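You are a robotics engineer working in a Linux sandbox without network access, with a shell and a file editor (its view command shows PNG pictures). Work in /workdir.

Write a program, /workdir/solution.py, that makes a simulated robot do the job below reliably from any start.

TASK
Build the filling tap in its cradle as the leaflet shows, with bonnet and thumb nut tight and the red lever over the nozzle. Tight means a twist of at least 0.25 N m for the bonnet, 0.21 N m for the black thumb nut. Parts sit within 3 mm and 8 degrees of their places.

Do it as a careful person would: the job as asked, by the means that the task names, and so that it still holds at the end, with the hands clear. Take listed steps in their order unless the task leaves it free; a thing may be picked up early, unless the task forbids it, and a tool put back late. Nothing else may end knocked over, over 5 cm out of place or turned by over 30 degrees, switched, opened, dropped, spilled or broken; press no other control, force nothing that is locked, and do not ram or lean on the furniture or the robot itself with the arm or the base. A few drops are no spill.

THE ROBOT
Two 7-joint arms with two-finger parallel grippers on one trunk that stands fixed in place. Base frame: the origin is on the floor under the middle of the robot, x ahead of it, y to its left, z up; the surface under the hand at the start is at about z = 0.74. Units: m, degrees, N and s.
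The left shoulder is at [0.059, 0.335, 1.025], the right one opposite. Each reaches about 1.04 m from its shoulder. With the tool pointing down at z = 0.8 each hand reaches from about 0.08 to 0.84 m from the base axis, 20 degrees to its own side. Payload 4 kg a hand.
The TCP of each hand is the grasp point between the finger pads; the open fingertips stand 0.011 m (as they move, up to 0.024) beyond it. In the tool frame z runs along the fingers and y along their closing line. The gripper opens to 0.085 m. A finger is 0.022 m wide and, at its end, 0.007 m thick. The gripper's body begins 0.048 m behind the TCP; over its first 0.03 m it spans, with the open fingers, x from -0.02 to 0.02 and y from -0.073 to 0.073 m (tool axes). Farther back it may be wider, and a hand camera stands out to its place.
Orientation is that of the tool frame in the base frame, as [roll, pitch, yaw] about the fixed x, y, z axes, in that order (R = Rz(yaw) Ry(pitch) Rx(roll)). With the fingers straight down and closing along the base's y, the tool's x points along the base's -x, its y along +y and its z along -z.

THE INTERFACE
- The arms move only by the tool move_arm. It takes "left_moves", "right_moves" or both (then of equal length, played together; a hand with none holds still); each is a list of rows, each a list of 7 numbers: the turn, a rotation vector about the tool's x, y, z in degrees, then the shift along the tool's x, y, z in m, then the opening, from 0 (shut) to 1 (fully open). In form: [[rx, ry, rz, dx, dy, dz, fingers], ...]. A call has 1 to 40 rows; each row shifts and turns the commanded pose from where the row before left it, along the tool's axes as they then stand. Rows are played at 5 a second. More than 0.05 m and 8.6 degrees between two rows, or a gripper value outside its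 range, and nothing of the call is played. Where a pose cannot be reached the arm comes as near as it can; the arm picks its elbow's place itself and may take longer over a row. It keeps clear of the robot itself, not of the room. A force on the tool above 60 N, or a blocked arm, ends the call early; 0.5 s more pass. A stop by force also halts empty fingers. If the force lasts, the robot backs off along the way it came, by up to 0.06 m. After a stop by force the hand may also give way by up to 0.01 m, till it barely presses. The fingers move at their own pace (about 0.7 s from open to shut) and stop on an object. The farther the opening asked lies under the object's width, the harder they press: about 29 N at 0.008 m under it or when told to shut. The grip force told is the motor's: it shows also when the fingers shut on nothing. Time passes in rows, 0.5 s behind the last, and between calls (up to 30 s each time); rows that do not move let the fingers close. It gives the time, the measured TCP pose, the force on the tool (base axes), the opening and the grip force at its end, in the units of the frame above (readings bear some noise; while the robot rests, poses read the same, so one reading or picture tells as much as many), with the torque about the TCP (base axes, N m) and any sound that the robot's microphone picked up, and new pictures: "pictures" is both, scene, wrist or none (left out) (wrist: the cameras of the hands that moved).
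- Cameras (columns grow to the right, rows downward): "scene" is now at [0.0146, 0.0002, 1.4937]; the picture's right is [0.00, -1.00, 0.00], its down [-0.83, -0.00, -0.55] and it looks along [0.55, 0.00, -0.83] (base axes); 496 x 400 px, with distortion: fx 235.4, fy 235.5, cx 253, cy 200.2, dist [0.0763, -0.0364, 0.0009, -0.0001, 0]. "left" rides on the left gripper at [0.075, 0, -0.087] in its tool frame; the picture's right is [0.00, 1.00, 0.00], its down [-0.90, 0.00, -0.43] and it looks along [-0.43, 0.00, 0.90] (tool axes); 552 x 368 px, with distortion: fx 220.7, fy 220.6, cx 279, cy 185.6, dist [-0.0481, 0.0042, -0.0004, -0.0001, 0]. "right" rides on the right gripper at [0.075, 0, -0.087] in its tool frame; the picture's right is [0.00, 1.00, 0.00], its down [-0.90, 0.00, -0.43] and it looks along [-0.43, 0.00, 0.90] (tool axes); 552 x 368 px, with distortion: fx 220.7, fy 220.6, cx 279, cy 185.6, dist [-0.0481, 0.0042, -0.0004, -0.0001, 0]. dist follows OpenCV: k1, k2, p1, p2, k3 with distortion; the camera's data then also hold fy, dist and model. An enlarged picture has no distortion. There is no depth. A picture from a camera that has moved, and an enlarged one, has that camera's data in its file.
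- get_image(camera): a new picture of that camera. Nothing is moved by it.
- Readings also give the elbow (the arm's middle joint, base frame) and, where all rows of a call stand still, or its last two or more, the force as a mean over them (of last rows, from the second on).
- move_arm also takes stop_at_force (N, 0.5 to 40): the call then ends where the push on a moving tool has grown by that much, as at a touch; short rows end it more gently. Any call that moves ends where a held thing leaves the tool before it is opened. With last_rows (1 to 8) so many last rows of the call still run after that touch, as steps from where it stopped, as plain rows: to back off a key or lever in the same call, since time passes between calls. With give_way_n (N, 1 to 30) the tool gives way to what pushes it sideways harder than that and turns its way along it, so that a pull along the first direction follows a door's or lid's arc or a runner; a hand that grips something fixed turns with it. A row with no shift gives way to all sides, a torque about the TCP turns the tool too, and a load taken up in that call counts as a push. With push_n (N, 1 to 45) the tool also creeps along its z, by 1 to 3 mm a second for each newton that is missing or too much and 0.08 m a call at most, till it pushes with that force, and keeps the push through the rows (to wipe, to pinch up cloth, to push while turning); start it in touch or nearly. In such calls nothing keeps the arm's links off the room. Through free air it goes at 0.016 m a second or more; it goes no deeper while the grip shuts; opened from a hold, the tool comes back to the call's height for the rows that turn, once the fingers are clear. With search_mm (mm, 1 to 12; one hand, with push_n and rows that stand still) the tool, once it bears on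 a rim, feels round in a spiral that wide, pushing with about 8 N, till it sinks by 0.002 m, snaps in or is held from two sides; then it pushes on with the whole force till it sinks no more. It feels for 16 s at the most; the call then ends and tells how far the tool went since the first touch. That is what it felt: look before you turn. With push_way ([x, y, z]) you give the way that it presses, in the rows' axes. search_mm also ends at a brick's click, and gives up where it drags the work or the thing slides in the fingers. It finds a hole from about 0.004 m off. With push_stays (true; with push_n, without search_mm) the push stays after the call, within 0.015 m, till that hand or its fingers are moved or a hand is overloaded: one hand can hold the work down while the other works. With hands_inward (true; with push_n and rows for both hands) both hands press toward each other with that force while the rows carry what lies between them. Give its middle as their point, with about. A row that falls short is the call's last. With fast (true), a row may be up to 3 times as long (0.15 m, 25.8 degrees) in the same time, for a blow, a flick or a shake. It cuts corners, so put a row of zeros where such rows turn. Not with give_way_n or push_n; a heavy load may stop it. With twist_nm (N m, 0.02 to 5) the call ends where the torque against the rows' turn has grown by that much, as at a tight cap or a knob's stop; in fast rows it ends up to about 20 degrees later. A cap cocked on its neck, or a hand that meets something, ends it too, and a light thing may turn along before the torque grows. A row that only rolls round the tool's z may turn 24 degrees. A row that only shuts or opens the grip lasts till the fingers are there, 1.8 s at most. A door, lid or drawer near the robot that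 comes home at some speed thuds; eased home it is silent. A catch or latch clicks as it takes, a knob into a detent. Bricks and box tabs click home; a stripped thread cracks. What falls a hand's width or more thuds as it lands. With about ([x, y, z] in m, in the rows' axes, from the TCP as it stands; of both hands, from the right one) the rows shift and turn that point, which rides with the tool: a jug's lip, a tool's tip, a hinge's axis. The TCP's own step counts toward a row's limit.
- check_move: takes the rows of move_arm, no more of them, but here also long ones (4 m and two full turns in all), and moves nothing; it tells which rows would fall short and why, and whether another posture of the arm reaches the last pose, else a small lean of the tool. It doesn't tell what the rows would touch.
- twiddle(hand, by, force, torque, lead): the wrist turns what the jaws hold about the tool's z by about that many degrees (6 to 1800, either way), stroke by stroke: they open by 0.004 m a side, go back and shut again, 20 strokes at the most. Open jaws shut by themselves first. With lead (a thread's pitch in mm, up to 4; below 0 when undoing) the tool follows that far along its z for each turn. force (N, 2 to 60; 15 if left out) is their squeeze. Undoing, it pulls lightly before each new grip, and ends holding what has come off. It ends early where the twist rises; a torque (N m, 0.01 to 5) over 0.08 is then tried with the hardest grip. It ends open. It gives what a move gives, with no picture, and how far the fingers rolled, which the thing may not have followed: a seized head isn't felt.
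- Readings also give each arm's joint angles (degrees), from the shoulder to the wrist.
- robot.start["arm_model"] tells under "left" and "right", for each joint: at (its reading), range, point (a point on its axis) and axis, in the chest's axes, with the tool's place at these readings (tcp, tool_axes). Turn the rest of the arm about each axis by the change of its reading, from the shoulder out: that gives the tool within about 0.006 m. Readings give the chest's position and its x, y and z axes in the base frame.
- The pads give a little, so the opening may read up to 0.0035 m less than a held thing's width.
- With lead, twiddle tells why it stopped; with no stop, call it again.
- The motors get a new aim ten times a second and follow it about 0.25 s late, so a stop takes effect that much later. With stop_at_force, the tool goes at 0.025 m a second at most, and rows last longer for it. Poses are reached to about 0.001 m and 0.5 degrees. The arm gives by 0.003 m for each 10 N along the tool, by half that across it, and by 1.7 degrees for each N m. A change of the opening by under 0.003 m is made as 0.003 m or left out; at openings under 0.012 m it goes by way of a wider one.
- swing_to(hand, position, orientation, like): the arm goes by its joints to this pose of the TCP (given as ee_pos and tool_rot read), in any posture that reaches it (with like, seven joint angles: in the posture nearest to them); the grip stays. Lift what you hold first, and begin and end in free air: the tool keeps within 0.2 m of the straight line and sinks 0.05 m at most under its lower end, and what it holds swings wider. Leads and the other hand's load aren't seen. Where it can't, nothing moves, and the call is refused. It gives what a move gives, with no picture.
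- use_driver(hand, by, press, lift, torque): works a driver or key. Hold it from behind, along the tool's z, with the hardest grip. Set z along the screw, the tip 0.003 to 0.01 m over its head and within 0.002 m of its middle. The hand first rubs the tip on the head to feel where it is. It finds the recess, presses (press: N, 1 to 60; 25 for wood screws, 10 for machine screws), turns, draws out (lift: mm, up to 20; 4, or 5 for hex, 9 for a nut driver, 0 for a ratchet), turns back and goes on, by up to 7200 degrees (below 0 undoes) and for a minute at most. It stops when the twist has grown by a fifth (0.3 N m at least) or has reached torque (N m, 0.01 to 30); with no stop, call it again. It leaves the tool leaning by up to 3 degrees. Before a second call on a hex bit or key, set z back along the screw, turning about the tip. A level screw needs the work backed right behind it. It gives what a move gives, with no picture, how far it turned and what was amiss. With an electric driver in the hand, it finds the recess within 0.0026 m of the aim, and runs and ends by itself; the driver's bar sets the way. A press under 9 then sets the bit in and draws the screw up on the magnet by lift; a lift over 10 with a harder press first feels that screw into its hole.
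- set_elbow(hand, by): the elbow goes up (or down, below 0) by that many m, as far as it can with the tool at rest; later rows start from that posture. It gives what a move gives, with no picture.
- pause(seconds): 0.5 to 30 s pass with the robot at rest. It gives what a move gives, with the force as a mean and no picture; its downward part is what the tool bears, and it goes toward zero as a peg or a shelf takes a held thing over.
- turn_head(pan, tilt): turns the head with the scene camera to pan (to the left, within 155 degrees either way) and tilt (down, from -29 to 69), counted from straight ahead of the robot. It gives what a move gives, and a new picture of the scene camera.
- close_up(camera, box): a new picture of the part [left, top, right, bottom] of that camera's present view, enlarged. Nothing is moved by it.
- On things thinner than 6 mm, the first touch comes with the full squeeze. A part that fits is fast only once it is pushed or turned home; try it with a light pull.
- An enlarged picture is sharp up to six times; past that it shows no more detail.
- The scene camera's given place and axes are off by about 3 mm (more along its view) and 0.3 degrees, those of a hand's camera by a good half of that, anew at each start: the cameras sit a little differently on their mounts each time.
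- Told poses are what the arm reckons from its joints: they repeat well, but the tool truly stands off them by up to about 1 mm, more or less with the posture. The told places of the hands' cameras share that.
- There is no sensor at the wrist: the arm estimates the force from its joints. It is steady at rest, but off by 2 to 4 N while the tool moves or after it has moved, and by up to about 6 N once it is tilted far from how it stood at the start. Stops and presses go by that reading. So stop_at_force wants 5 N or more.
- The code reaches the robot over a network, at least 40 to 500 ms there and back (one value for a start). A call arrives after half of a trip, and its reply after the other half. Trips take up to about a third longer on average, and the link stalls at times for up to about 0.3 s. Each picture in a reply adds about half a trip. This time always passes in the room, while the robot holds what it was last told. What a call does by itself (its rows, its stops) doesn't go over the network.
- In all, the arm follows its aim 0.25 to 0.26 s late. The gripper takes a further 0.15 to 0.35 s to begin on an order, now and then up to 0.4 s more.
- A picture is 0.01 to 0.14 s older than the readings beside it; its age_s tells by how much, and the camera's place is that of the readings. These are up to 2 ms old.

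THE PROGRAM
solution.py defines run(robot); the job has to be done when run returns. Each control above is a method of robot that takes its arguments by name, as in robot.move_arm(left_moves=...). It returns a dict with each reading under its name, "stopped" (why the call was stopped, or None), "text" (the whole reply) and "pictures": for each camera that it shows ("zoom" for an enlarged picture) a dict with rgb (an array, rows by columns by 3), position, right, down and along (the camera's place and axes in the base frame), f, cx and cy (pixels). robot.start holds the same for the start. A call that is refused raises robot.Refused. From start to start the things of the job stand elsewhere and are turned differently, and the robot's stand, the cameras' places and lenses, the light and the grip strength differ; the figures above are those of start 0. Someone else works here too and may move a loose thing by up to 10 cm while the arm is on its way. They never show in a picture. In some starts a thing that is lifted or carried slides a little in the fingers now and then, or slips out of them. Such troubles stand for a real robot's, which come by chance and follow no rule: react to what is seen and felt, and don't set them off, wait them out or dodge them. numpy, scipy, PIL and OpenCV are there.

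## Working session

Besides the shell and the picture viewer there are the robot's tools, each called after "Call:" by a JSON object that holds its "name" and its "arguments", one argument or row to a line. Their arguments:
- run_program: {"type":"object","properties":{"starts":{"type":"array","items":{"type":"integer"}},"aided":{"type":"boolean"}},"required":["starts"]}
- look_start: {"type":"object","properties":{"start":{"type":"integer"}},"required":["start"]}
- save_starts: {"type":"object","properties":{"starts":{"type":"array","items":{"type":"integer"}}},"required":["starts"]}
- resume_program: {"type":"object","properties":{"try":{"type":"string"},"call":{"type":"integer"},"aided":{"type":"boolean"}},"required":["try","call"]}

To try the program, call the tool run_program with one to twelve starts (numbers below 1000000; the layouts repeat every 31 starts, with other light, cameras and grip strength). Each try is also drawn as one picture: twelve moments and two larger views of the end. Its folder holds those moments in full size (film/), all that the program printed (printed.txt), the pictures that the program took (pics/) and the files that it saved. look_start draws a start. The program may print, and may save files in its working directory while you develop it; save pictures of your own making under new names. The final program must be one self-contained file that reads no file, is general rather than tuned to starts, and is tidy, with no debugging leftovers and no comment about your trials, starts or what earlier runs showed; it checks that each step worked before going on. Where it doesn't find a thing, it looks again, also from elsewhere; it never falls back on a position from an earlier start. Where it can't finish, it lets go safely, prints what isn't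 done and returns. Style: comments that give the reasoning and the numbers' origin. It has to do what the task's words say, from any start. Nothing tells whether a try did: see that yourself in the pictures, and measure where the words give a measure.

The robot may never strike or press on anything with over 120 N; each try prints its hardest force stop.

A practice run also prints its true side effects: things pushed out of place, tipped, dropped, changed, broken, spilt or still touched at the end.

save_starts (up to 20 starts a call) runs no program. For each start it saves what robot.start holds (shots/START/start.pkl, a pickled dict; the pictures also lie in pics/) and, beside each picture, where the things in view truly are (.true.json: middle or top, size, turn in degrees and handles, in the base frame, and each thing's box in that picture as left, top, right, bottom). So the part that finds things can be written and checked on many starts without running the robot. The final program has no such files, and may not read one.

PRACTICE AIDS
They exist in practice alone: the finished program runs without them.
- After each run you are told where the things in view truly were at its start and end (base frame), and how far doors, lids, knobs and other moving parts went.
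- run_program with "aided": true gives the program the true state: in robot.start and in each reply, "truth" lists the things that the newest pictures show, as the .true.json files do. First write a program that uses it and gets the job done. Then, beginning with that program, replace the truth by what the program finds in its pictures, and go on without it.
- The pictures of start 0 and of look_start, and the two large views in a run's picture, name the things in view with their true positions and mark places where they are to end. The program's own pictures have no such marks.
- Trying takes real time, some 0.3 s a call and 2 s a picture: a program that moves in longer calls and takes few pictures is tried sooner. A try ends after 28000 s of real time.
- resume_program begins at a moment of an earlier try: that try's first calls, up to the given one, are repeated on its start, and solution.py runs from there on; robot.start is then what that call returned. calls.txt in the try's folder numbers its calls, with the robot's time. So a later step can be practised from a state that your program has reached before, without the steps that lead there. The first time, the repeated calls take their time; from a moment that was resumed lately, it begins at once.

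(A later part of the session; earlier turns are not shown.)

```bash
cd /workdir && n=$(grep -n "fit_part \[ball stem" runs/039_start32/dev_log.txt | head -1 | cut -d: -f1); sed -n "$n,\$p" runs/039_start32/dev_log.txt | sed 's/ J \[[^]]*\]//; s/ Mz [-0-9.]*//' | grep -v "TROUBLE fetch\|TROUBLE fit_part\|(8, 8, 0" | cut -c1-200 | head -120
```

```text
  76  194.6   319  > fit_part [ball stem]
  76  194.6   319   > make_room [ball stem]
  76  194.6   319    > set_aside [ball stem]
  76  194.6   319     > fetch [ball stem]
  76  194.6   319      < plan [left, [[-350.36 -150.06   17.17 -179.23   35.    180.  ], [ 193.69  -45.06   65.13  120.    -64.5  -180.  ]], 0.08]
  76  194.6   319      > inspect [ball stem, left, 41.20]
  77  199.9   323       . move_arm l 18 {} tcp [-338.76 -162.8   146.03] h 69.5 lean 0.4 gap 20.2 F [-0.2 -0.1  0.5]  
  79  203.0   325       . move_arm l 11 {} tcp [-321.75 -155.83  147.03] h 144.6 lean 0.1 gap 20.2 F [0.  0.9 0.6]  
  80  203.0   327       fit#36 ball stem 0.33 [-306.9  -151.13    7.1   -88.12    0.     99.5 ] spread (1, 1, 0, 6.0, 0, 0) pics [30, 31]
  80  203.0   327       fit#37 ball stem 0.40 [-306.59 -151.1     5.54  -89.41   -9.61   98.02] spread (4, 4, 10, 6.0, 12, 12) pics [30, 31]
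  81  203.0   329       fit#38 yellow packing 0.65 [-245.68    1.73    0.      0.      0.      0.  ] spread (7, 7, 0, 0, 0, 0) pics [32]
  81  203.0   329       fit#39 brown collar 0.68 [-247.5   -42.22    0.      0.      0.      0.  ] spread (7, 7, 0, 0, 0, 0) pics [32]
  81  203.0   329        TRUE ball stem [-335.5 -150.     2. ] yaw 89.0 tilt 100 z [-26.  30.] cast -90.0
  81  203.0   329        TRUE stem packing [-244.5    3.     5. ] yaw -124.0 tilt 0 z [ 0. 10.] cast -90.0
  81  203.0   329      < plan [left, [[-352.09 -152.61   17.17 -178.12   35.    180.  ], [ 193.69  -45.06   65.13  120.    -64.5  -180.  ]], 0.09]
  82  207.8   332      . move_arm l 10 {} tcp [-353.44 -149.78  149.53] h -178.4 lean 34.9 gap 20.2 F [ 0.7 -1.   0.2]  
  83  214.1   337      . move_arm l 28 {'stop_at_force': 10.0} tcp [-353.45 -150.48   17.03] h -178.5 lean 34.9 gap 20.2 F [ 1.2 -0.5  1.8]  
  84  215.7   338      . move_arm l 2 {} tcp [-353.55 -150.48   17.13] h -178.5 lean 34.9 gap 11.9 F [ 1.4 -0.4  2.1]  
  84  215.7   338     > bring [left]
  84  215.7   338      < plan [left, [[193.7  -45.06  85.84 120.   -64.5  180.  ], [193.7  -45.06  65.84 120.   -64.5  180.  ]], 0.01]
  85  217.6   340      . move_arm l 10 {} tcp [-353.25 -150.18  118.03] h -178.4 lean 34.7 gap 0.0 F [1.1 0.  1.6] STOP row 7 (left hand): the held thing left the tool;  
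  85  217.6   340     TROUBLE bring it slipped out of the fingers
  85  217.6   340    TROUBLE set_aside it slipped out of the fingers
  85  217.6   340   TROUBLE make_room it slipped out of the fingers
  86  219.1   342  . move_arm l 2 {} tcp [-353.15 -150.28  117.83] h -178.5 lean 34.8 gap 7.9 F [1.3 0.5 1.7]  
  86  219.1   342  > fit_part [ball stem]
  87  220.5   343    . move_arm l 4 {} tcp [-353.35 -150.38  148.93] h -178.5 lean 34.8 gap 7.9 F [ 1.  -1.   1.7]  
  88  224.4   346    . move_arm l 16 {} tcp [-304.57 -163.55  189.73] h 100.4 lean 0.2 gap 85.0 F [ 0.  -1.  -0.7]  
  89  224.4   351      found 5s stem [-396 -145    7  -88] FALLEN;
  89  224.4   351   > make_room [ball stem]
  89  224.4   351    > set_aside [ball stem]
  89  224.4   351     > fetch [ball stem]
  89  224.4   352      TROUBLE plan no hand can get at it
  89  224.4   352      > inspect [ball stem, left, 0]
  90  231.9   356       . move_arm l 9 {} tcp [-436.85 -153.45  146.73] h 37.8 lean 0.1 gap 20.2 F [ 0.7 -0.6 -0.3]  
  92  235.0   359       . move_arm l 11 {} tcp [-418.86 -157.67  147.03] h 112.5 lean 0.0 gap 20.2 F [ 0.3 -0.9  0.7]  
  93  235.0   361       fit#41 ball stem 0.37 [-394.96 -144.01    7.1   -91.97    0.     99.5 ] spread (1, 1, 0, 6.0, 0, 0) pics [34, 35]
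  93  235.0   362       fit#42 ball stem 0.39 [-395.02 -144.05    6.59  -90.7     7.46   99.53] spread (4, 4, 10, 6.0, 12, 12) pics [34, 35]
  94  235.0   364        TRUE ball stem [-423.5 -141.     2. ] yaw 80.0 tilt 100 z [-28.  32.] cast -90.0
  94  235.0   364        TRUE stem packing [-244.5    3.     5. ] yaw -124.0 tilt 0 z [ 0. 10.] cast -90.0
  94  235.0   364      TROUBLE plan no hand can get at it
  94  235.0   364    TROUBLE set_aside no hand can get at it
  94  235.0   364    > drag [ball stem]
  94  235.0   364     < plan [left, [[-460.58 -141.75   23.14  120.29    0.    180.  ], [-448.71 -185.16   23.14  120.29    0.    180.  ]], 0.03]
  95  238.3   366     . move_arm l 3 {} tcp [-462.03 -138.61  146.63] h 119.9 lean 0.1 gap 0.0 F [ 0.2 -0.9 -0.4]  
  96  244.3   371     . move_arm l 28 {'stop_at_force': 10.0} tcp [-461.13 -137.81   26.73] h 119.9 lean 0.2 gap 0.0 F [ 0.1 -0.9  0.7] STOP row 27 (left hand): F changed by as much as was asked; the 
  97  245.6   372     . move_arm l 4 {'stop_at_force': 10.0} tcp [-461.53 -138.41   26.53] h 119.9 lean 0.3 gap 0.0 F [ 0.6 -0.7  0.7] STOP row 3 (left hand): F changed by as much as was asked; the co
  98  249.4   377     . move_arm l 16 {'push_n': 5} tcp [-450.39 -181.93   16.23] h 119.9 lean 0.1 gap 0.0 F [ 0.4 -0.6  1.5]  
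  99  251.1   379     . move_arm l 5 {} tcp [-450.69 -182.02   46.23] h 119.9 lean 0.1 gap 0.0 F [ 0.4 -0.3 -0.5]  
 100  253.3   381    . move_arm l 8 {} tcp [-450.29 -181.73  147.33] h 119.9 lean 0.1 gap 0.0 F [ 0.1 -0.1 -0.1]  
 101  254.8   382    . move_arm l 4 {} tcp [-378.52 -199.44  190.33] h 109.8 lean 0.3 gap 85.3 F [ 1.9  0.1 -0.2]  
 102  254.8   389      found 3s stem [-388 -150   12  -12];
 102  254.8   389   > fetch [ball stem]
 102  254.8   389    < plan [left, [[-388.13 -149.91   96.44   78.08    0.    180.  ], [ -0.23  -0.02 111.44  90.38   0.   180.  ]], 0.01]
 102  254.8   389    > inspect [ball stem, left, -31.35]
 103  260.1   393     . move_arm l 7 {} tcp [-375.05 -153.84  146.23] h 152.5 lean 0.1 gap 15.8 F [-0.7 -2.3  0.4]  
 105  263.2   396     . move_arm l 11 {} tcp [-392.06 -162.32  146.93] h 77.6 lean 0.2 gap 15.8 F [-0.6  0.9 -1. ]  
 106  263.2   398     fit#47 ball stem 0.12 [-392.37 -147.94   12.2    18.26    0.      0.  ] spread (1, 1, 0, 6.0, 0, 0) pics [38, 39]
 106  263.2   399     fit#48 ball stem 0.16 [-389.04 -151.97   12.     17.74   -7.5   -13.6 ] spread (4, 4, 10, 6.0, 12, 12) pics [38, 39]
 106  263.2   399     > follow_board [left]
 107  268.9   403      . move_arm l 8 {} tcp [-304.59 -370.85  280.43] h 104.9 lean 0.3 gap 15.8 F [-0.3 -0.6 -0.9]  
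 107  268.9   403      > find_board []
 108  270.0   404       . turn_head r 0 {} tcp [ 533.65 -372.78  283.32] h 74.5 lean 0.3 gap 0.0 F [-1.  -1.   0.4]  
 110  270.0   406       fit#49 BOARD 0.77 [  29.15  -19.83    0.   -180.      0.      0.  ] spread (20, 20, 0, 4, 0, 0) pics [41]
 110  270.0   406       fit#50 CASTING 0.07 [  23.12  -13.87    0.   -180.      0.      0.  ] spread (6, 6, 0, 0, 0, 0) pics [42]
 110  270.0   406       fit#51 CASTING 0.60 [0.03 0.03 0.   0.   0.   0.  ] spread (6, 6, 0, 0, 0, 0) pics [42]
 110  270.0   406      < find_board [0.03 0.03 0.   0.   0.   0.  ]
 110  270.0   406    TROUBLE inspect it is not where it was seen before
 110  270.0   406  > fit_part [ball stem]
 111  273.3   408    . move_arm l 8 {} tcp [-384.86 -161.53  188.93] h 109.0 lean 0.3 gap 85.0 F [ 1.  -1.3  0.7]  
 112  273.3   414      found 4s stem [-390 -155    7  -96] FALLEN;
 112  273.3   414   > make_room [ball stem]
 112  273.3   414    > set_aside [ball stem]
 112  273.3   414     > fetch [ball stem]
 112  273.3   414      TROUBLE plan no hand can get at it
 112  273.3   414      > inspect [ball stem, left, 0]
 113  281.0   420       . move_arm l 11 {} tcp [-430.96 -158.16  146.33] h 37.0 lean 0.3 gap 20.2 F [ 0.7 -0.5  1. ]  
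 115  284.1   423       . move_arm l 11 {} tcp [-412.87 -163.18  147.13] h 112.3 lean 0.2 gap 20.2 F [-0.1 -0.9  1.6]  
 116  284.1   424       fit#53 ball stem 0.58 [-389.57 -154.4     7.1   -95.98    0.     99.5 ] spread (1, 1, 0, 6.0, 0, 0) pics [44, 45]
 116  284.1   424       fit#54 ball stem 0.59 [-389.61 -154.53    6.34  -96.06   -0.23   99.19] spread (4, 4, 10, 6.0, 12, 12) pics [44, 45]
 117  284.1   426        TRUE ball stem [-418.5 -149.     2. ] yaw 84.0 tilt 99 z [-23.  27.] cast -90.0
 117  284.1   426        TRUE stem packing [-244.5    3.     5. ] yaw -124.0 tilt 0 z [ 0. 10.] cast -90.0
 117  284.1   426      TROUBLE plan no hand can get at it
 117  284.1   426    TROUBLE set_aside no hand can get at it
 117  284.1   426    > drag [ball stem]
 117  284.1   426     < plan [left, [[-454.87 -147.57   23.14  120.29    0.    180.  ], [-443.   -190.97   23.14  120.29    0.    180.  ]], 0.03]
 118  287.2   427     . move_arm l 3 {} tcp [-455.84 -145.12  147.23] h 119.9 lean 0.2 gap 0.0 F [ 1.2 -0.8  0.8]  
 119  293.3   433     . move_arm l 28 {'stop_at_force': 10.0} tcp [-456.34 -145.02   25.13] h 119.9 lean 0.1 gap 0.0 F [-0.3 -0.8  3.1] STOP row 27 (left hand): F changed by as much as was asked; the 
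 120  294.6   434     . move_arm l 4 {'stop_at_force': 10.0} tcp [-456.14 -144.82   25.13] h 119.8 lean 0.1 gap 0.0 F [ 0.2 -0.9  2.2] STOP row 3 (left hand): F changed by as much as was asked; the co
 121  298.5   439     . move_arm l 16 {'push_n': 5} tcp [-445.1  -185.23   14.53] h 119.9 lean 0.5 gap 0.0 F [3.4 1.5 4.9]  
 122  300.1   440     . move_arm l 5 {} tcp [-444.2  -187.83   41.13] h 119.9 lean 0.1 gap 0.0 F [-0.7  0.  -0.9]  
 123  302.6   442    . move_arm l 9 {} tcp [-444.2  -187.83  147.13] h 119.9 lean 0.1 gap 0.0 F [-0.3 -0.6 -0.6]  
 124  304.0   444    . move_arm l 4 {} tcp [-373.44 -209.64  189.93] h 109.6 lean 0.2 gap 85.3 F [-1.9  0.4  0.4]  
 125  304.0   446      found 2s stem [-385 -172   12  124];
 125  304.0   446   > fetch [ball stem]
 125  304.0   446    < plan [left, [[-384.65 -172.17   96.44  124.48    0.    180.  ], [ -0.23  -0.02 111.44   0.38   0.   180.  ]], 0.01]
 125  304.0   446    > inspect [ball stem, left, 14.58]
 126  308.3   449     . move_arm l 9 {} tcp [-395.19 -180.61  146.73] h 49.1 lean 0.1 gap 16.6 F [-0.5  0.  -0.5]  
 128  311.4   451     . move_arm l 11 {} tcp [-376.89 -182.04  146.23] h 124.2 lean 0.2 gap 16.6 F [ 0.5 -0.1 -0.5]  
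 129  311.4   454     fit#59 ball stem 0.11 [-383.58 -168.85   12.2   173.98    0.      0.  ] spread (1, 1, 0, 6.0, 0, 0) pics [48, 49]
 129  311.4   455     fit#60 ball stem 0.24 [-383.31 -172.49    8.41  175.75    8.76    9.91] spread (4, 4, 10, 6.0, 12, 12) pics [48, 49]
 129  311.4   455     > follow_board [left]
 130  317.1   459      . move_arm l 8 {} tcp [-304.99 -370.85  279.83] h 104.8 lean 0.2 gap 16.6 F [-0.4  0.5 -1.1]  
 130  317.1   459      > find_board []
 131  318.3   461       . turn_head r 0 {} tcp [ 533.65 -372.68  283.32] h 74.5 lean 0.3 gap 0.0 F [-1.  -0.7  0. ]  
 133  318.3   462       fit#61 BOARD 0.77 [ 29.17 -19.83   0.   179.99   0.     0.  ] spread (20, 20, 0, 4, 0, 0) pics [51]
 133  318.3   462       fit#62 CASTING 0.06 [ 23.14 -14.1    0.   179.99   0.     0.  ] spread (6, 6, 0, 0, 0, 0) pics [52]
 133  318.3   463       fit#63 CASTING 0.60 [ 0.03  0.03  0.   -0.01  0.    0.  ] spread (6, 6, 0, 0, 0, 0) pics [52]
 133  318.3   463      < find_board [ 0.03  0.03  0.   -0.01  0.    0.  ]
 133  318.3   463    TROUBLE inspect it is not where it was seen before
 133  318.3   463  > fit_part [ball stem]
 134  321.4   465    . move_arm l 7 {} tcp [-380.3  -183.33  189.23] h 109.3 lean 0.4 gap 85.3 F [-1.   0.   0.7]  
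 135  321.4   470      found 4s stem [-386 -181    7 -108] FALLEN;
 135  321.4   470   > make_room [ball stem]
 135  321.4   470    > set_aside [ball stem]
 135  321.4   470     > fetch [ball stem]
 135  321.4   470      TROUBLE plan no hand can get at it
 135  321.4   470      > inspect [ball stem, left, 0]
 136  329.1   476       . move_arm l 11 {} tcp [-425.49 -178.06  146.83] h 37.6 lean 0.2 gap 19.4 F [ 0.  -0.6 -0.2]  
 138  332.2   479       . move_arm l 11 {} tcp [-408.4  -183.39  147.13] h 112.5 lean 0.2 gap 19.4 F [ 0.5 -0.9 -0.1]  
```

```bash
cd /workdir; ls; wc -l src/*; cat mk.sh
```

```text
dev
lay.py
mk.sh
pics
runs
shots
solution.py
src
start0
  122 src/1_head.py
  284 src/2_seeing.py
  257 src/3_parts.py
  226 src/4_arm.py
  773 src/5_job.py
 1662 total
#!/bin/bash
# mk.sh [dev suffix files]: concatenates the program
cd /workdir && cat src/[1-5]_*.py "$@" > solution.py && python3 -m py_compile solution.py && rm -rf __pycache__ && wc -l solution.py
```

```bash
cd /workdir; cat src/1_head.py src/2_seeing.py
```

```text
"""Builds the filling tap in its cradle, in the leaflet's order.

Lengths are in mm and angles in degrees. A pose is a 4 x 4 matrix in the robot's base frame.
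The "site" is the frame of the work board: its origin lies on the board's top under the middle
of the casting's bowl, x runs along the nozzle, y toward the leaflet and z up. The sizes of the
parts and fixtures were measured in enlarged pictures; where they stand is found anew each time.
"""
from contextlib import suppress
from dataclasses import dataclass

import cv2
import numpy as np
from numpy.linalg import inv, norm
from scipy.spatial.transform import Rotation


class Trouble(Exception):
    """A step did not work out; the text says what was seen or felt."""


class Blocked(Trouble):
    """There is no way for a hand to get at something."""


# ---------------------------------------------------------------------------- geometry

def pose(x=0., y=0., z=0., yaw=0., pitch=0., roll=0.):
    """The pose with this shift and the turn Rz(yaw) Ry(pitch) Rx(roll); arrays give many poses."""
    values = np.stack(np.broadcast_arrays(x, y, z, yaw, pitch, roll), -1).astype(float)
    flat = values.reshape(-1, 6)
    result = np.tile(np.eye(4), (len(flat), 1, 1))
    result[:, :3, :3] = Rotation.from_euler("ZYX", flat[:, 3:], degrees=True).as_matrix()
    result[:, :3, 3] = flat[:, :3]
    return result.reshape(values.shape[:-1] + (4, 4))


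def carry(poses, points):
    """Points given in a pose's own frame, in the frame outside it."""
    return points @ np.swapaxes(poses[..., :3, :3], -1, -2) + poses[..., None, :3, 3]


def raised(poses, by):
    return pose(z=by) @ poses


def turned(start, vector):
    """The pose turned about its own origin by a rotation vector in the outer frame."""
    result = start.copy()
    result[:3, :3] = Rotation.from_rotvec(vector, degrees=True).as_matrix() @ start[:3, :3]
    return result


def difference(start, end):
    """The rotation vector and the shift that lead from one pose to another, in the first's axes."""
    step = inv(start) @ end
    return Rotation.from_matrix(step[:3, :3]).as_rotvec(degrees=True), step[:3, 3]


def wrap(angle, period=360.):
    return (angle + period / 2) % period - period / 2


def bearing(vector):
    return np.degrees(np.arctan2(vector[..., 1], vector[..., 0]))


def yaw_of(poses):
    return bearing(poses[..., :3, 0])


def tilt_of(poses):
    return np.degrees(np.arccos(np.clip(poses[..., 2, 2], -1, 1)))


def unit(vectors):
    return vectors / np.maximum(norm(vectors, axis=-1, keepdims=True), 1e-9)


def grid(*axes):
    """Every combination of the values, one per row."""
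    return np.stack(np.meshgrid(*axes, indexing="ij"), -1).reshape(-1, len(axes))


def span(low, high, step):
    """Even steps of at most this size from low to high, both included."""
    return np.linspace(low, high, int(np.ceil((high - low) / step)) + 1)


# Solids are functions that give the distance of points from them, below 0 inside. They tell both
# what hides an edge from a camera and what a hand would run into.

def block(xs, ys, zs, yaw=0.):
    low, high = np.sort([xs, ys, zs]).T
    axes = pose(yaw=yaw)[:3, :3]
    return lambda points: (abs(points @ axes - (low + high) / 2) - (high - low) / 2).max(-1)


def tube(radius, bottom, top, bore=-np.inf, at=(0., 0.)):
    def distance(points):
        out = norm(points[..., :2] - at, axis=-1)
        return np.maximum(np.maximum(out - radius, bore - out),
                          np.maximum(points[..., 2] - top, bottom - points[..., 2]))
    return distance


def union(solids):
    return lambda points: np.min([solid(points) for solid in solids], axis=0)


def bounded(solid, middle, radius):
    """The same solid, quicker: far from the circle that it stands in, that circle will do."""
    def distance(points):
        result = norm(points[..., :2] - middle, axis=-1) - radius
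        near = result < 15
        result[near] = solid(points[near])
        return result
    return distance


def placed(solid, where):
    back = inv(where)
    return lambda points: solid(points @ back[:3, :3].T + back[:3, 3])


# ---------------------------------------------------------------------------- seeing
#
# Everything is found the same way: the edges of its known shape are drawn into the picture for
# many trial poses, and the pose whose edges lie best on the picture's edges wins. Edges hold up
# under any light, also on polished metal; colour only helps to tell the parts apart.

TABLE_GUESS = 740.  # the table's height as told; each hand feels for the true one
CLUTTER = .25       # the score that mere clutter reaches near a given place
SEEN = .33          # the score from which a fit counts
FOUND = .38         # the same for the best fit in a whole picture, where there is more clutter to choose from


def circle(radius, z, where=np.eye(4)):
    """Points of a sharp edge, each with the edge's direction."""
    angles = span(0, 2 * np.pi, min(1.5 / radius, .25))[1:]
    out = np.c_[np.cos(angles), np.sin(angles), 0 * angles]
    return np.c_[carry(where, radius * out + [0, 0, z]), np.cross([0, 0, 1], out) @ where[:3, :3].T]


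def stroke(*corners, step=1.5):
    """The same for straight edges from corner to corner."""
    pieces = []
    for start, end in zip(np.array(corners[:-1], float), np.array(corners[1:], float)):
        points = start + span(0, 1, step / norm(end - start))[1:-1, None] * (end - start)
        pieces.append(np.c_[points, np.tile(unit(end - start), (len(points), 1))])
    return np.vstack(pieces)


def rectangle(xs, ys, z, step=1.5):
    return stroke(*[(xs[i], ys[j], z) for i, j in ((0, 0), (1, 0), (1, 1), (0, 1), (0, 0))], step=step)


def barrel(radius, bottom, top, step=2.):
    """Points of a round face, each with its normal. Those seen at a graze form its outline."""
    angles, heights = grid(np.radians(np.arange(0, 360, 5)), span(bottom, top, step)).T
    out = np.c_[np.cos(angles), np.sin(angles), 0 * angles]
    return np.c_[radius * out + np.outer(heights, [0, 0, 1]), out]


def sphere(radius, count=1500):
    heights, angles = np.linspace(-1, 1, count), np.arange(count) * np.pi * (3 - np.sqrt(5))
    out = np.c_[np.sqrt(1 - heights[:, None] ** 2) * np.c_[np.cos(angles), np.sin(angles)], heights]
    return np.c_[radius * out, out]


class Shape:
    """What a thing looks like: sharp edges, round faces, its body, and spots of its colour."""

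    def __init__(self, edges, faces=(), solids=(), colour=None, spots=()):
        self.edges = np.vstack(edges)
        self.faces = np.vstack([np.empty((0, 6)), *faces])
        self.solid = union(solids)
        self.colour = colour
        self.spots = np.vstack([np.empty((0, 3)), *[spot[:, :3] for spot in spots]])
        self.points = np.vstack([self.edges, self.faces[::5]])[:, :3]
        self.radius = norm(self.points, axis=1).max()


# Ranges of hue (degrees), saturation and brightness, wide enough for a colour cast and for glare.
# Polished steel takes on the colour of what it mirrors.
COLOURS = {"green": ((85, 185), (.2, 1), (.05, 1)),
           "blue": ((195, 240), (.45, 1), (.12, 1)),
           "yellow": ((36, 72), (.45, 1), (.15, 1)),
           "brown": ((8, 40), (.5, 1), (.12, 1)),
           "red": ((-25, 20), (.3, 1), (.15, 1)),
           "black": ((0, 360), (0, .4), (0, .5)),
           "steel": ((0, 360), (0, .65), (.12, 1)),
           "mirror": ((0, 360), (0, .65), (.12, 1))}      # steel that shows an image of the room
GREY = ("steel", "black")       # much else has these colours too


def camera_pose(picture):
    """A picture's camera as a pose: x to the right, y down and z along the view."""
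    result = np.eye(4)
    axes = np.array([picture["right"], picture["down"], picture["along"]]).T
    result[:3, :3] = Rotation.from_matrix(axes).as_matrix()
    result[:3, 3] = 1000 * np.array(picture["position"])
    return result


def close_up(robot, name, lens, camera, points, margin):
    """Enlarges the part of a camera's view that holds these points, and a margin in mm round them.
    Enlarged pictures have no distortion."""
    local = carry(inv(camera), np.reshape(points, (-1, 3)))
    pixels = lens["f"] * local[:, :2] / local[:, 2:] + [lens["cx"], lens["cy"]]
    size = np.array(lens["rgb"].shape[1::-1])
    needed = np.ptp(pixels, axis=0) + 2 * margin * lens["f"] / local[:, 2].mean()
    half = size / 2 * np.clip((needed / size).max(), 1 / 6, 1)      # sharp up to 6 times
    middle = np.clip((pixels.min(0) + pixels.max(0)) / 2, half, size - half)
    box = np.rint(np.r_[middle - half, middle + half]).astype(int).tolist()
    return robot.close_up(camera=name, box=box)["pictures"]["zoom"]


class View:
    """An enlarged picture with its camera, and the solids that may stand in front of things."""

    def __init__(self, picture, error=0., screens=()):
        camera = camera_pose(picture)
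        self.axes, self.eye = camera[:3, :3], camera[:3, 3] + error
        self.f, self.middle = picture["f"], np.array([picture["cx"], picture["cy"]])
        self.rgb = picture["rgb"].astype(np.float32)
        self.size = np.array(self.rgb.shape[1::-1])
        self.screens = list(screens)
        self.maps = {}

    def pixels(self, points):
        local = (points - self.eye) @ self.axes
        return local[..., :2] / local[..., 2:] * self.f + self.middle

    def on_level(self, pixels, z):
        """The points at height z that these pixels show."""
        rays = np.c_[(pixels - self.middle) / self.f, np.ones(len(pixels))] @ self.axes.T
        return self.eye + rays * ((z - self.eye[2]) / rays[:, 2])[:, None]

    def pixel_size(self, point):
        return (point - self.eye) @ self.axes[:, 2] / self.f

    def mask(self, colour):
        if colour not in self.maps:
            hue, saturation, value = cv2.split(cv2.cvtColor(
                cv2.GaussianBlur(self.rgb, (0, 0), 1) / 255, cv2.COLOR_RGB2HSV))
            hues, saturations, values = COLOURS[colour]
            inside = (((hue - hues[0]) % 360 <= hues[1] - hues[0])
                      & (saturations[0] <= saturation) & (saturation <= saturations[1])
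                      & (values[0] <= value) & (value <= values[1]))
            if colour != "green":
                inside &= self.mask("green") == 0
            if colour == "mirror":
                inside &= self.detail() > .3
            self.maps[colour] = inside.astype(np.float32)
        return self.maps[colour]

    def detail(self):
        """The share of the 16 mm round each pixel that is filled with edges of mixed directions. It is 0.4
        to 0.7 on a polished ball and under 0.2 on plain faces and straight edges. An edge counts in full
        from a change in brightness of 8 % a mm."""
        size = self.pixel_size(self.on_level(self.size[None] / 2, TABLE_GUESS)[0])
        image = cv2.GaussianBlur(np.log(self.rgb.mean(-1) + 20), (0, 0), .75 / size)
        slope = (cv2.Sobel(image, -1, 1, 0) + 1j * cv2.Sobel(image, -1, 0, 1)) / (8 * size)
        field = (slope / np.maximum(abs(slope), .08)) ** 2
        means = cv2.blur(np.dstack([abs(field), field.real, field.imag]), (int(16 / size) + 1,) * 2)
        return means[..., 0] - norm(means[..., 1:], axis=-1)

    def edge_map(self, blur):
        """Each pixel's edge as a vector at twice its angle, so that light-to-dark and
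        dark-to-light count alike. Its length is near 1 on any edge that stands out of the grain."""
        if blur not in self.maps:
            image = cv2.GaussianBlur(np.log(self.rgb + 20), (0, 0), blur)
            field = ((cv2.Sobel(image, -1, 1, 0) + 1j * cv2.Sobel(image, -1, 0, 1)) ** 2).sum(-1)
            strength = np.sqrt(abs(field)).astype(np.float32)
            nearby = cv2.dilate(strength, np.ones((2 * int(1.5 * blur + 1) + 1,) * 2))
            field /= strength * (nearby + 2.5 * np.median(strength)) + 1e-9
            self.maps[blur] = np.dstack([field.real, field.imag]).astype(np.float32)
        return self.maps[blur]

    @staticmethod
    def sample(image, pixels):
        """The image's values at a table of pixels, 0 outside it."""
        pixels = pixels.astype(np.float32)
        return np.hstack([cv2.remap(image, pixels[:, first:first + 30000], None, cv2.INTER_LINEAR)
                          for first in range(0, pixels.shape[1], 30000)])

    @staticmethod
    def rays(points, eye):
        """Points along the lines of sight: on their first 100 mm, and where a hand's fingers may be."""
        way = unit(eye - points)[:, None]
        left = np.minimum(np.arange(50., 150, 4)[:, None], norm(eye - points, axis=1)[:, None, None] - .5)
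        return np.hstack([points[:, None] + way * np.r_[.5, 1:12, 12:100:2.5][:, None], eye - way * left])

    def unscreened(self, points):
        rays = self.rays(points, self.eye)
        return np.all([(screen(rays) > 0).all(1) for screen in self.screens] + [np.full(len(rays), True)], 0)

    def own_outline(self, shape, where):
        """The edges that the shape would show in this pose with nothing else in the way."""
        eye = carry(inv(where), self.eye[None])
        points, normals = shape.faces[:, :3], shape.faces[:, 3:]
        toward = unit(eye - points)
        grazing = abs((toward * normals).sum(1)) < .044     # half the 5 degrees between a barrel's points
        edges = np.vstack([shape.edges, np.c_[points, unit(np.cross(normals, toward))][grazing]])
        return edges[(shape.solid(self.rays(edges[:, :3], eye)) > -.15).all(1)]

    def outline(self, shape, where):
        edges = self.own_outline(shape, where)
        return edges[self.unscreened(carry(where, edges[:, :3]))]

    def shown(self, shape, where):
        """The share of the shape's outline that lies in the picture with nothing in front of it."""
        pixels = self.pixels(carry(where, self.outline(shape, where)[:, :3]))
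        return ((0 < pixels) & (pixels < self.size)).all(1).sum() / max(len(self.own_outline(shape, where)), 1)

    def agreement(self, edges, poses, blur):
        """For each pose and edge point: 1 on a like edge of the picture, about 0 elsewhere."""
        at = self.pixels(carry(poses, edges[:, :3]))
        x, y = np.moveaxis(unit(self.pixels(carry(poses, edges[:, :3] + edges[:, 3:])) - at), -1, 0)
        found = self.sample(self.edge_map(blur), at)
        return found[..., 0] * (y * y - x * x) - found[..., 1] * 2 * x * y

    def coloured(self, shape, where, colour=None):
        """The share of the shape's unscreened spots that have this colour, or else its own."""
        spots = carry(where, shape.spots)
        pixels = self.pixels(spots[self.unscreened(spots)])
        return float(self.sample(self.mask(colour or shape.colour), pixels[None]).mean()) if len(pixels) else 0.


def fit(views, shape, guess, spread, frame=None):
    """The best pose near a guess, and its score from 0 to 1. The spread gives how far x, y, z,
    yaw, pitch and roll may differ, in a frame that stands upright in the guess unless it is given.

    A wide draw on blurred edges picks the right hill; differential evolution then climbs it on
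    ever sharper ones."""
    rng = np.random.default_rng(0)
    spread = np.array(spread, float)
    frame = pose(*guess[:3, 3]) if frame is None else frame
    rest = inv(frame) @ guess
    crowd = rng.uniform(-1, 1, (min(12 * 5 ** np.count_nonzero(spread), 3000), 6))
    crowd[0] = 0
    best, counts = guess, []
    for smear in (.6, .25, 0):    # mm
        seen = [(view, view.outline(shape, best),
                 round(max(smear / view.pixel_size(best[:3, 3]), 1.) * 2) / 2) for view in views]
        seen = [entry for entry in seen if len(entry[1]) > 10]
        if not seen:
            return guess, 0.
        counts.append(sum(len(edges) for _, edges, _ in seen))

        def rate(trials):
            poses = frame @ pose(*(trials * spread).T) @ rest
            return np.hstack([view.agreement(edges, poses, blur) for view, edges, blur in seen]).mean(1)

        scores = rate(crowd)
        order = np.argsort(-scores)[:40]
        crowd, scores = crowd[order], scores[order]
        for _ in range(20):
            leaders = np.argsort(-scores)[rng.integers(6, size=len(crowd))]
            one, other = rng.integers(len(crowd), size=(2, len(crowd)))
            trials = np.clip(crowd + .6 * (crowd[leaders] - crowd) + .7 * (crowd[one] - crowd[other]), -1, 1)
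            new = rate(trials)
            crowd[new > scores], scores[new > scores] = trials[new > scores], new[new > scores]
        winner = crowd[scores.argmax()]
        best = frame @ pose(*winner * spread) @ rest
        crowd = np.clip(winner + rng.normal(size=(200, 6)) * rng.uniform(0, .15, (200, 1)), -1, 1)
        crowd[0] = winner
    # A pose that hides behind something must not win on the few edges that are left of it.
    return best, float(scores.max()) * min(1.5 * counts[-1] / counts[0], 1)


def refit(views, shape, guess, likely, possible, slack, frame=None):
    """A fit within the likely spread, unless one within the possible spread is clearly better and
    lies over slack mm from it. The narrow fit is the more exact, as pictures say little about depth."""
    near, near_score = fit(views, shape, guess, likely, frame)
    far, far_score = fit(views, shape, guess, possible, frame)
    apart = placed(shape.solid, near)(carry(far, shape.points)).max()
    return far if far_score > near_score + .06 and apart > slack else near, max(near_score, far_score)


def scan(view, shape, colour, rests, allowed):
    """The likeliest places of a shape anywhere in a picture, best first. The rests are the ways
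    it may lie, as poses at their heights; allowed tells at which points."""
    found = []
    for rest in rests:
        height = rest[2, 3]
        size = view.pixel_size(view.on_level(view.size[None] / 2, height)[0])
        blur = float(np.clip(round(2.4 / size) / 2, 1.5, 8))     # about 1.2 mm
        pixels = grid(*[np.arange(0, side, 1.5 * blur) for side in view.size])
        points = view.on_level(pixels, height)
        keep = np.flatnonzero(allowed(points, rest))
        spots = shape.spots[::len(shape.spots) // 8] @ rest[:3, :3].T
        for spot in spots[:2], spots:      # two spots weed out most places
            if len(keep):
                shares = view.sample(view.mask(colour), view.pixels(points[keep] + spot[:, None]))
                keep = keep[shares.mean(0) > .4]
        tiles = (3 * pixels[keep] // view.size) @ [1, 3]     # the outline differs over the picture
        for tile in np.unique(tiles):
            poses = np.tile(rest, ((tiles == tile).sum(), 1, 1))
            poses[:, :3, 3] = points[keep[tiles == tile]]
            edges = view.own_outline(shape, poses.mean(0))
            for count, best in (24, 100), (len(edges), 1):
                scores = view.agreement(edges[np.linspace(0, len(edges) - 1, count).astype(int)], poses, blur).mean(1)
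                poses = poses[np.argsort(-scores)[:best]]
            found.append((scores.max(), poses[0]))
    return [where for score, where in sorted(found, key=lambda entry: -entry[0]) if score > .2]
```

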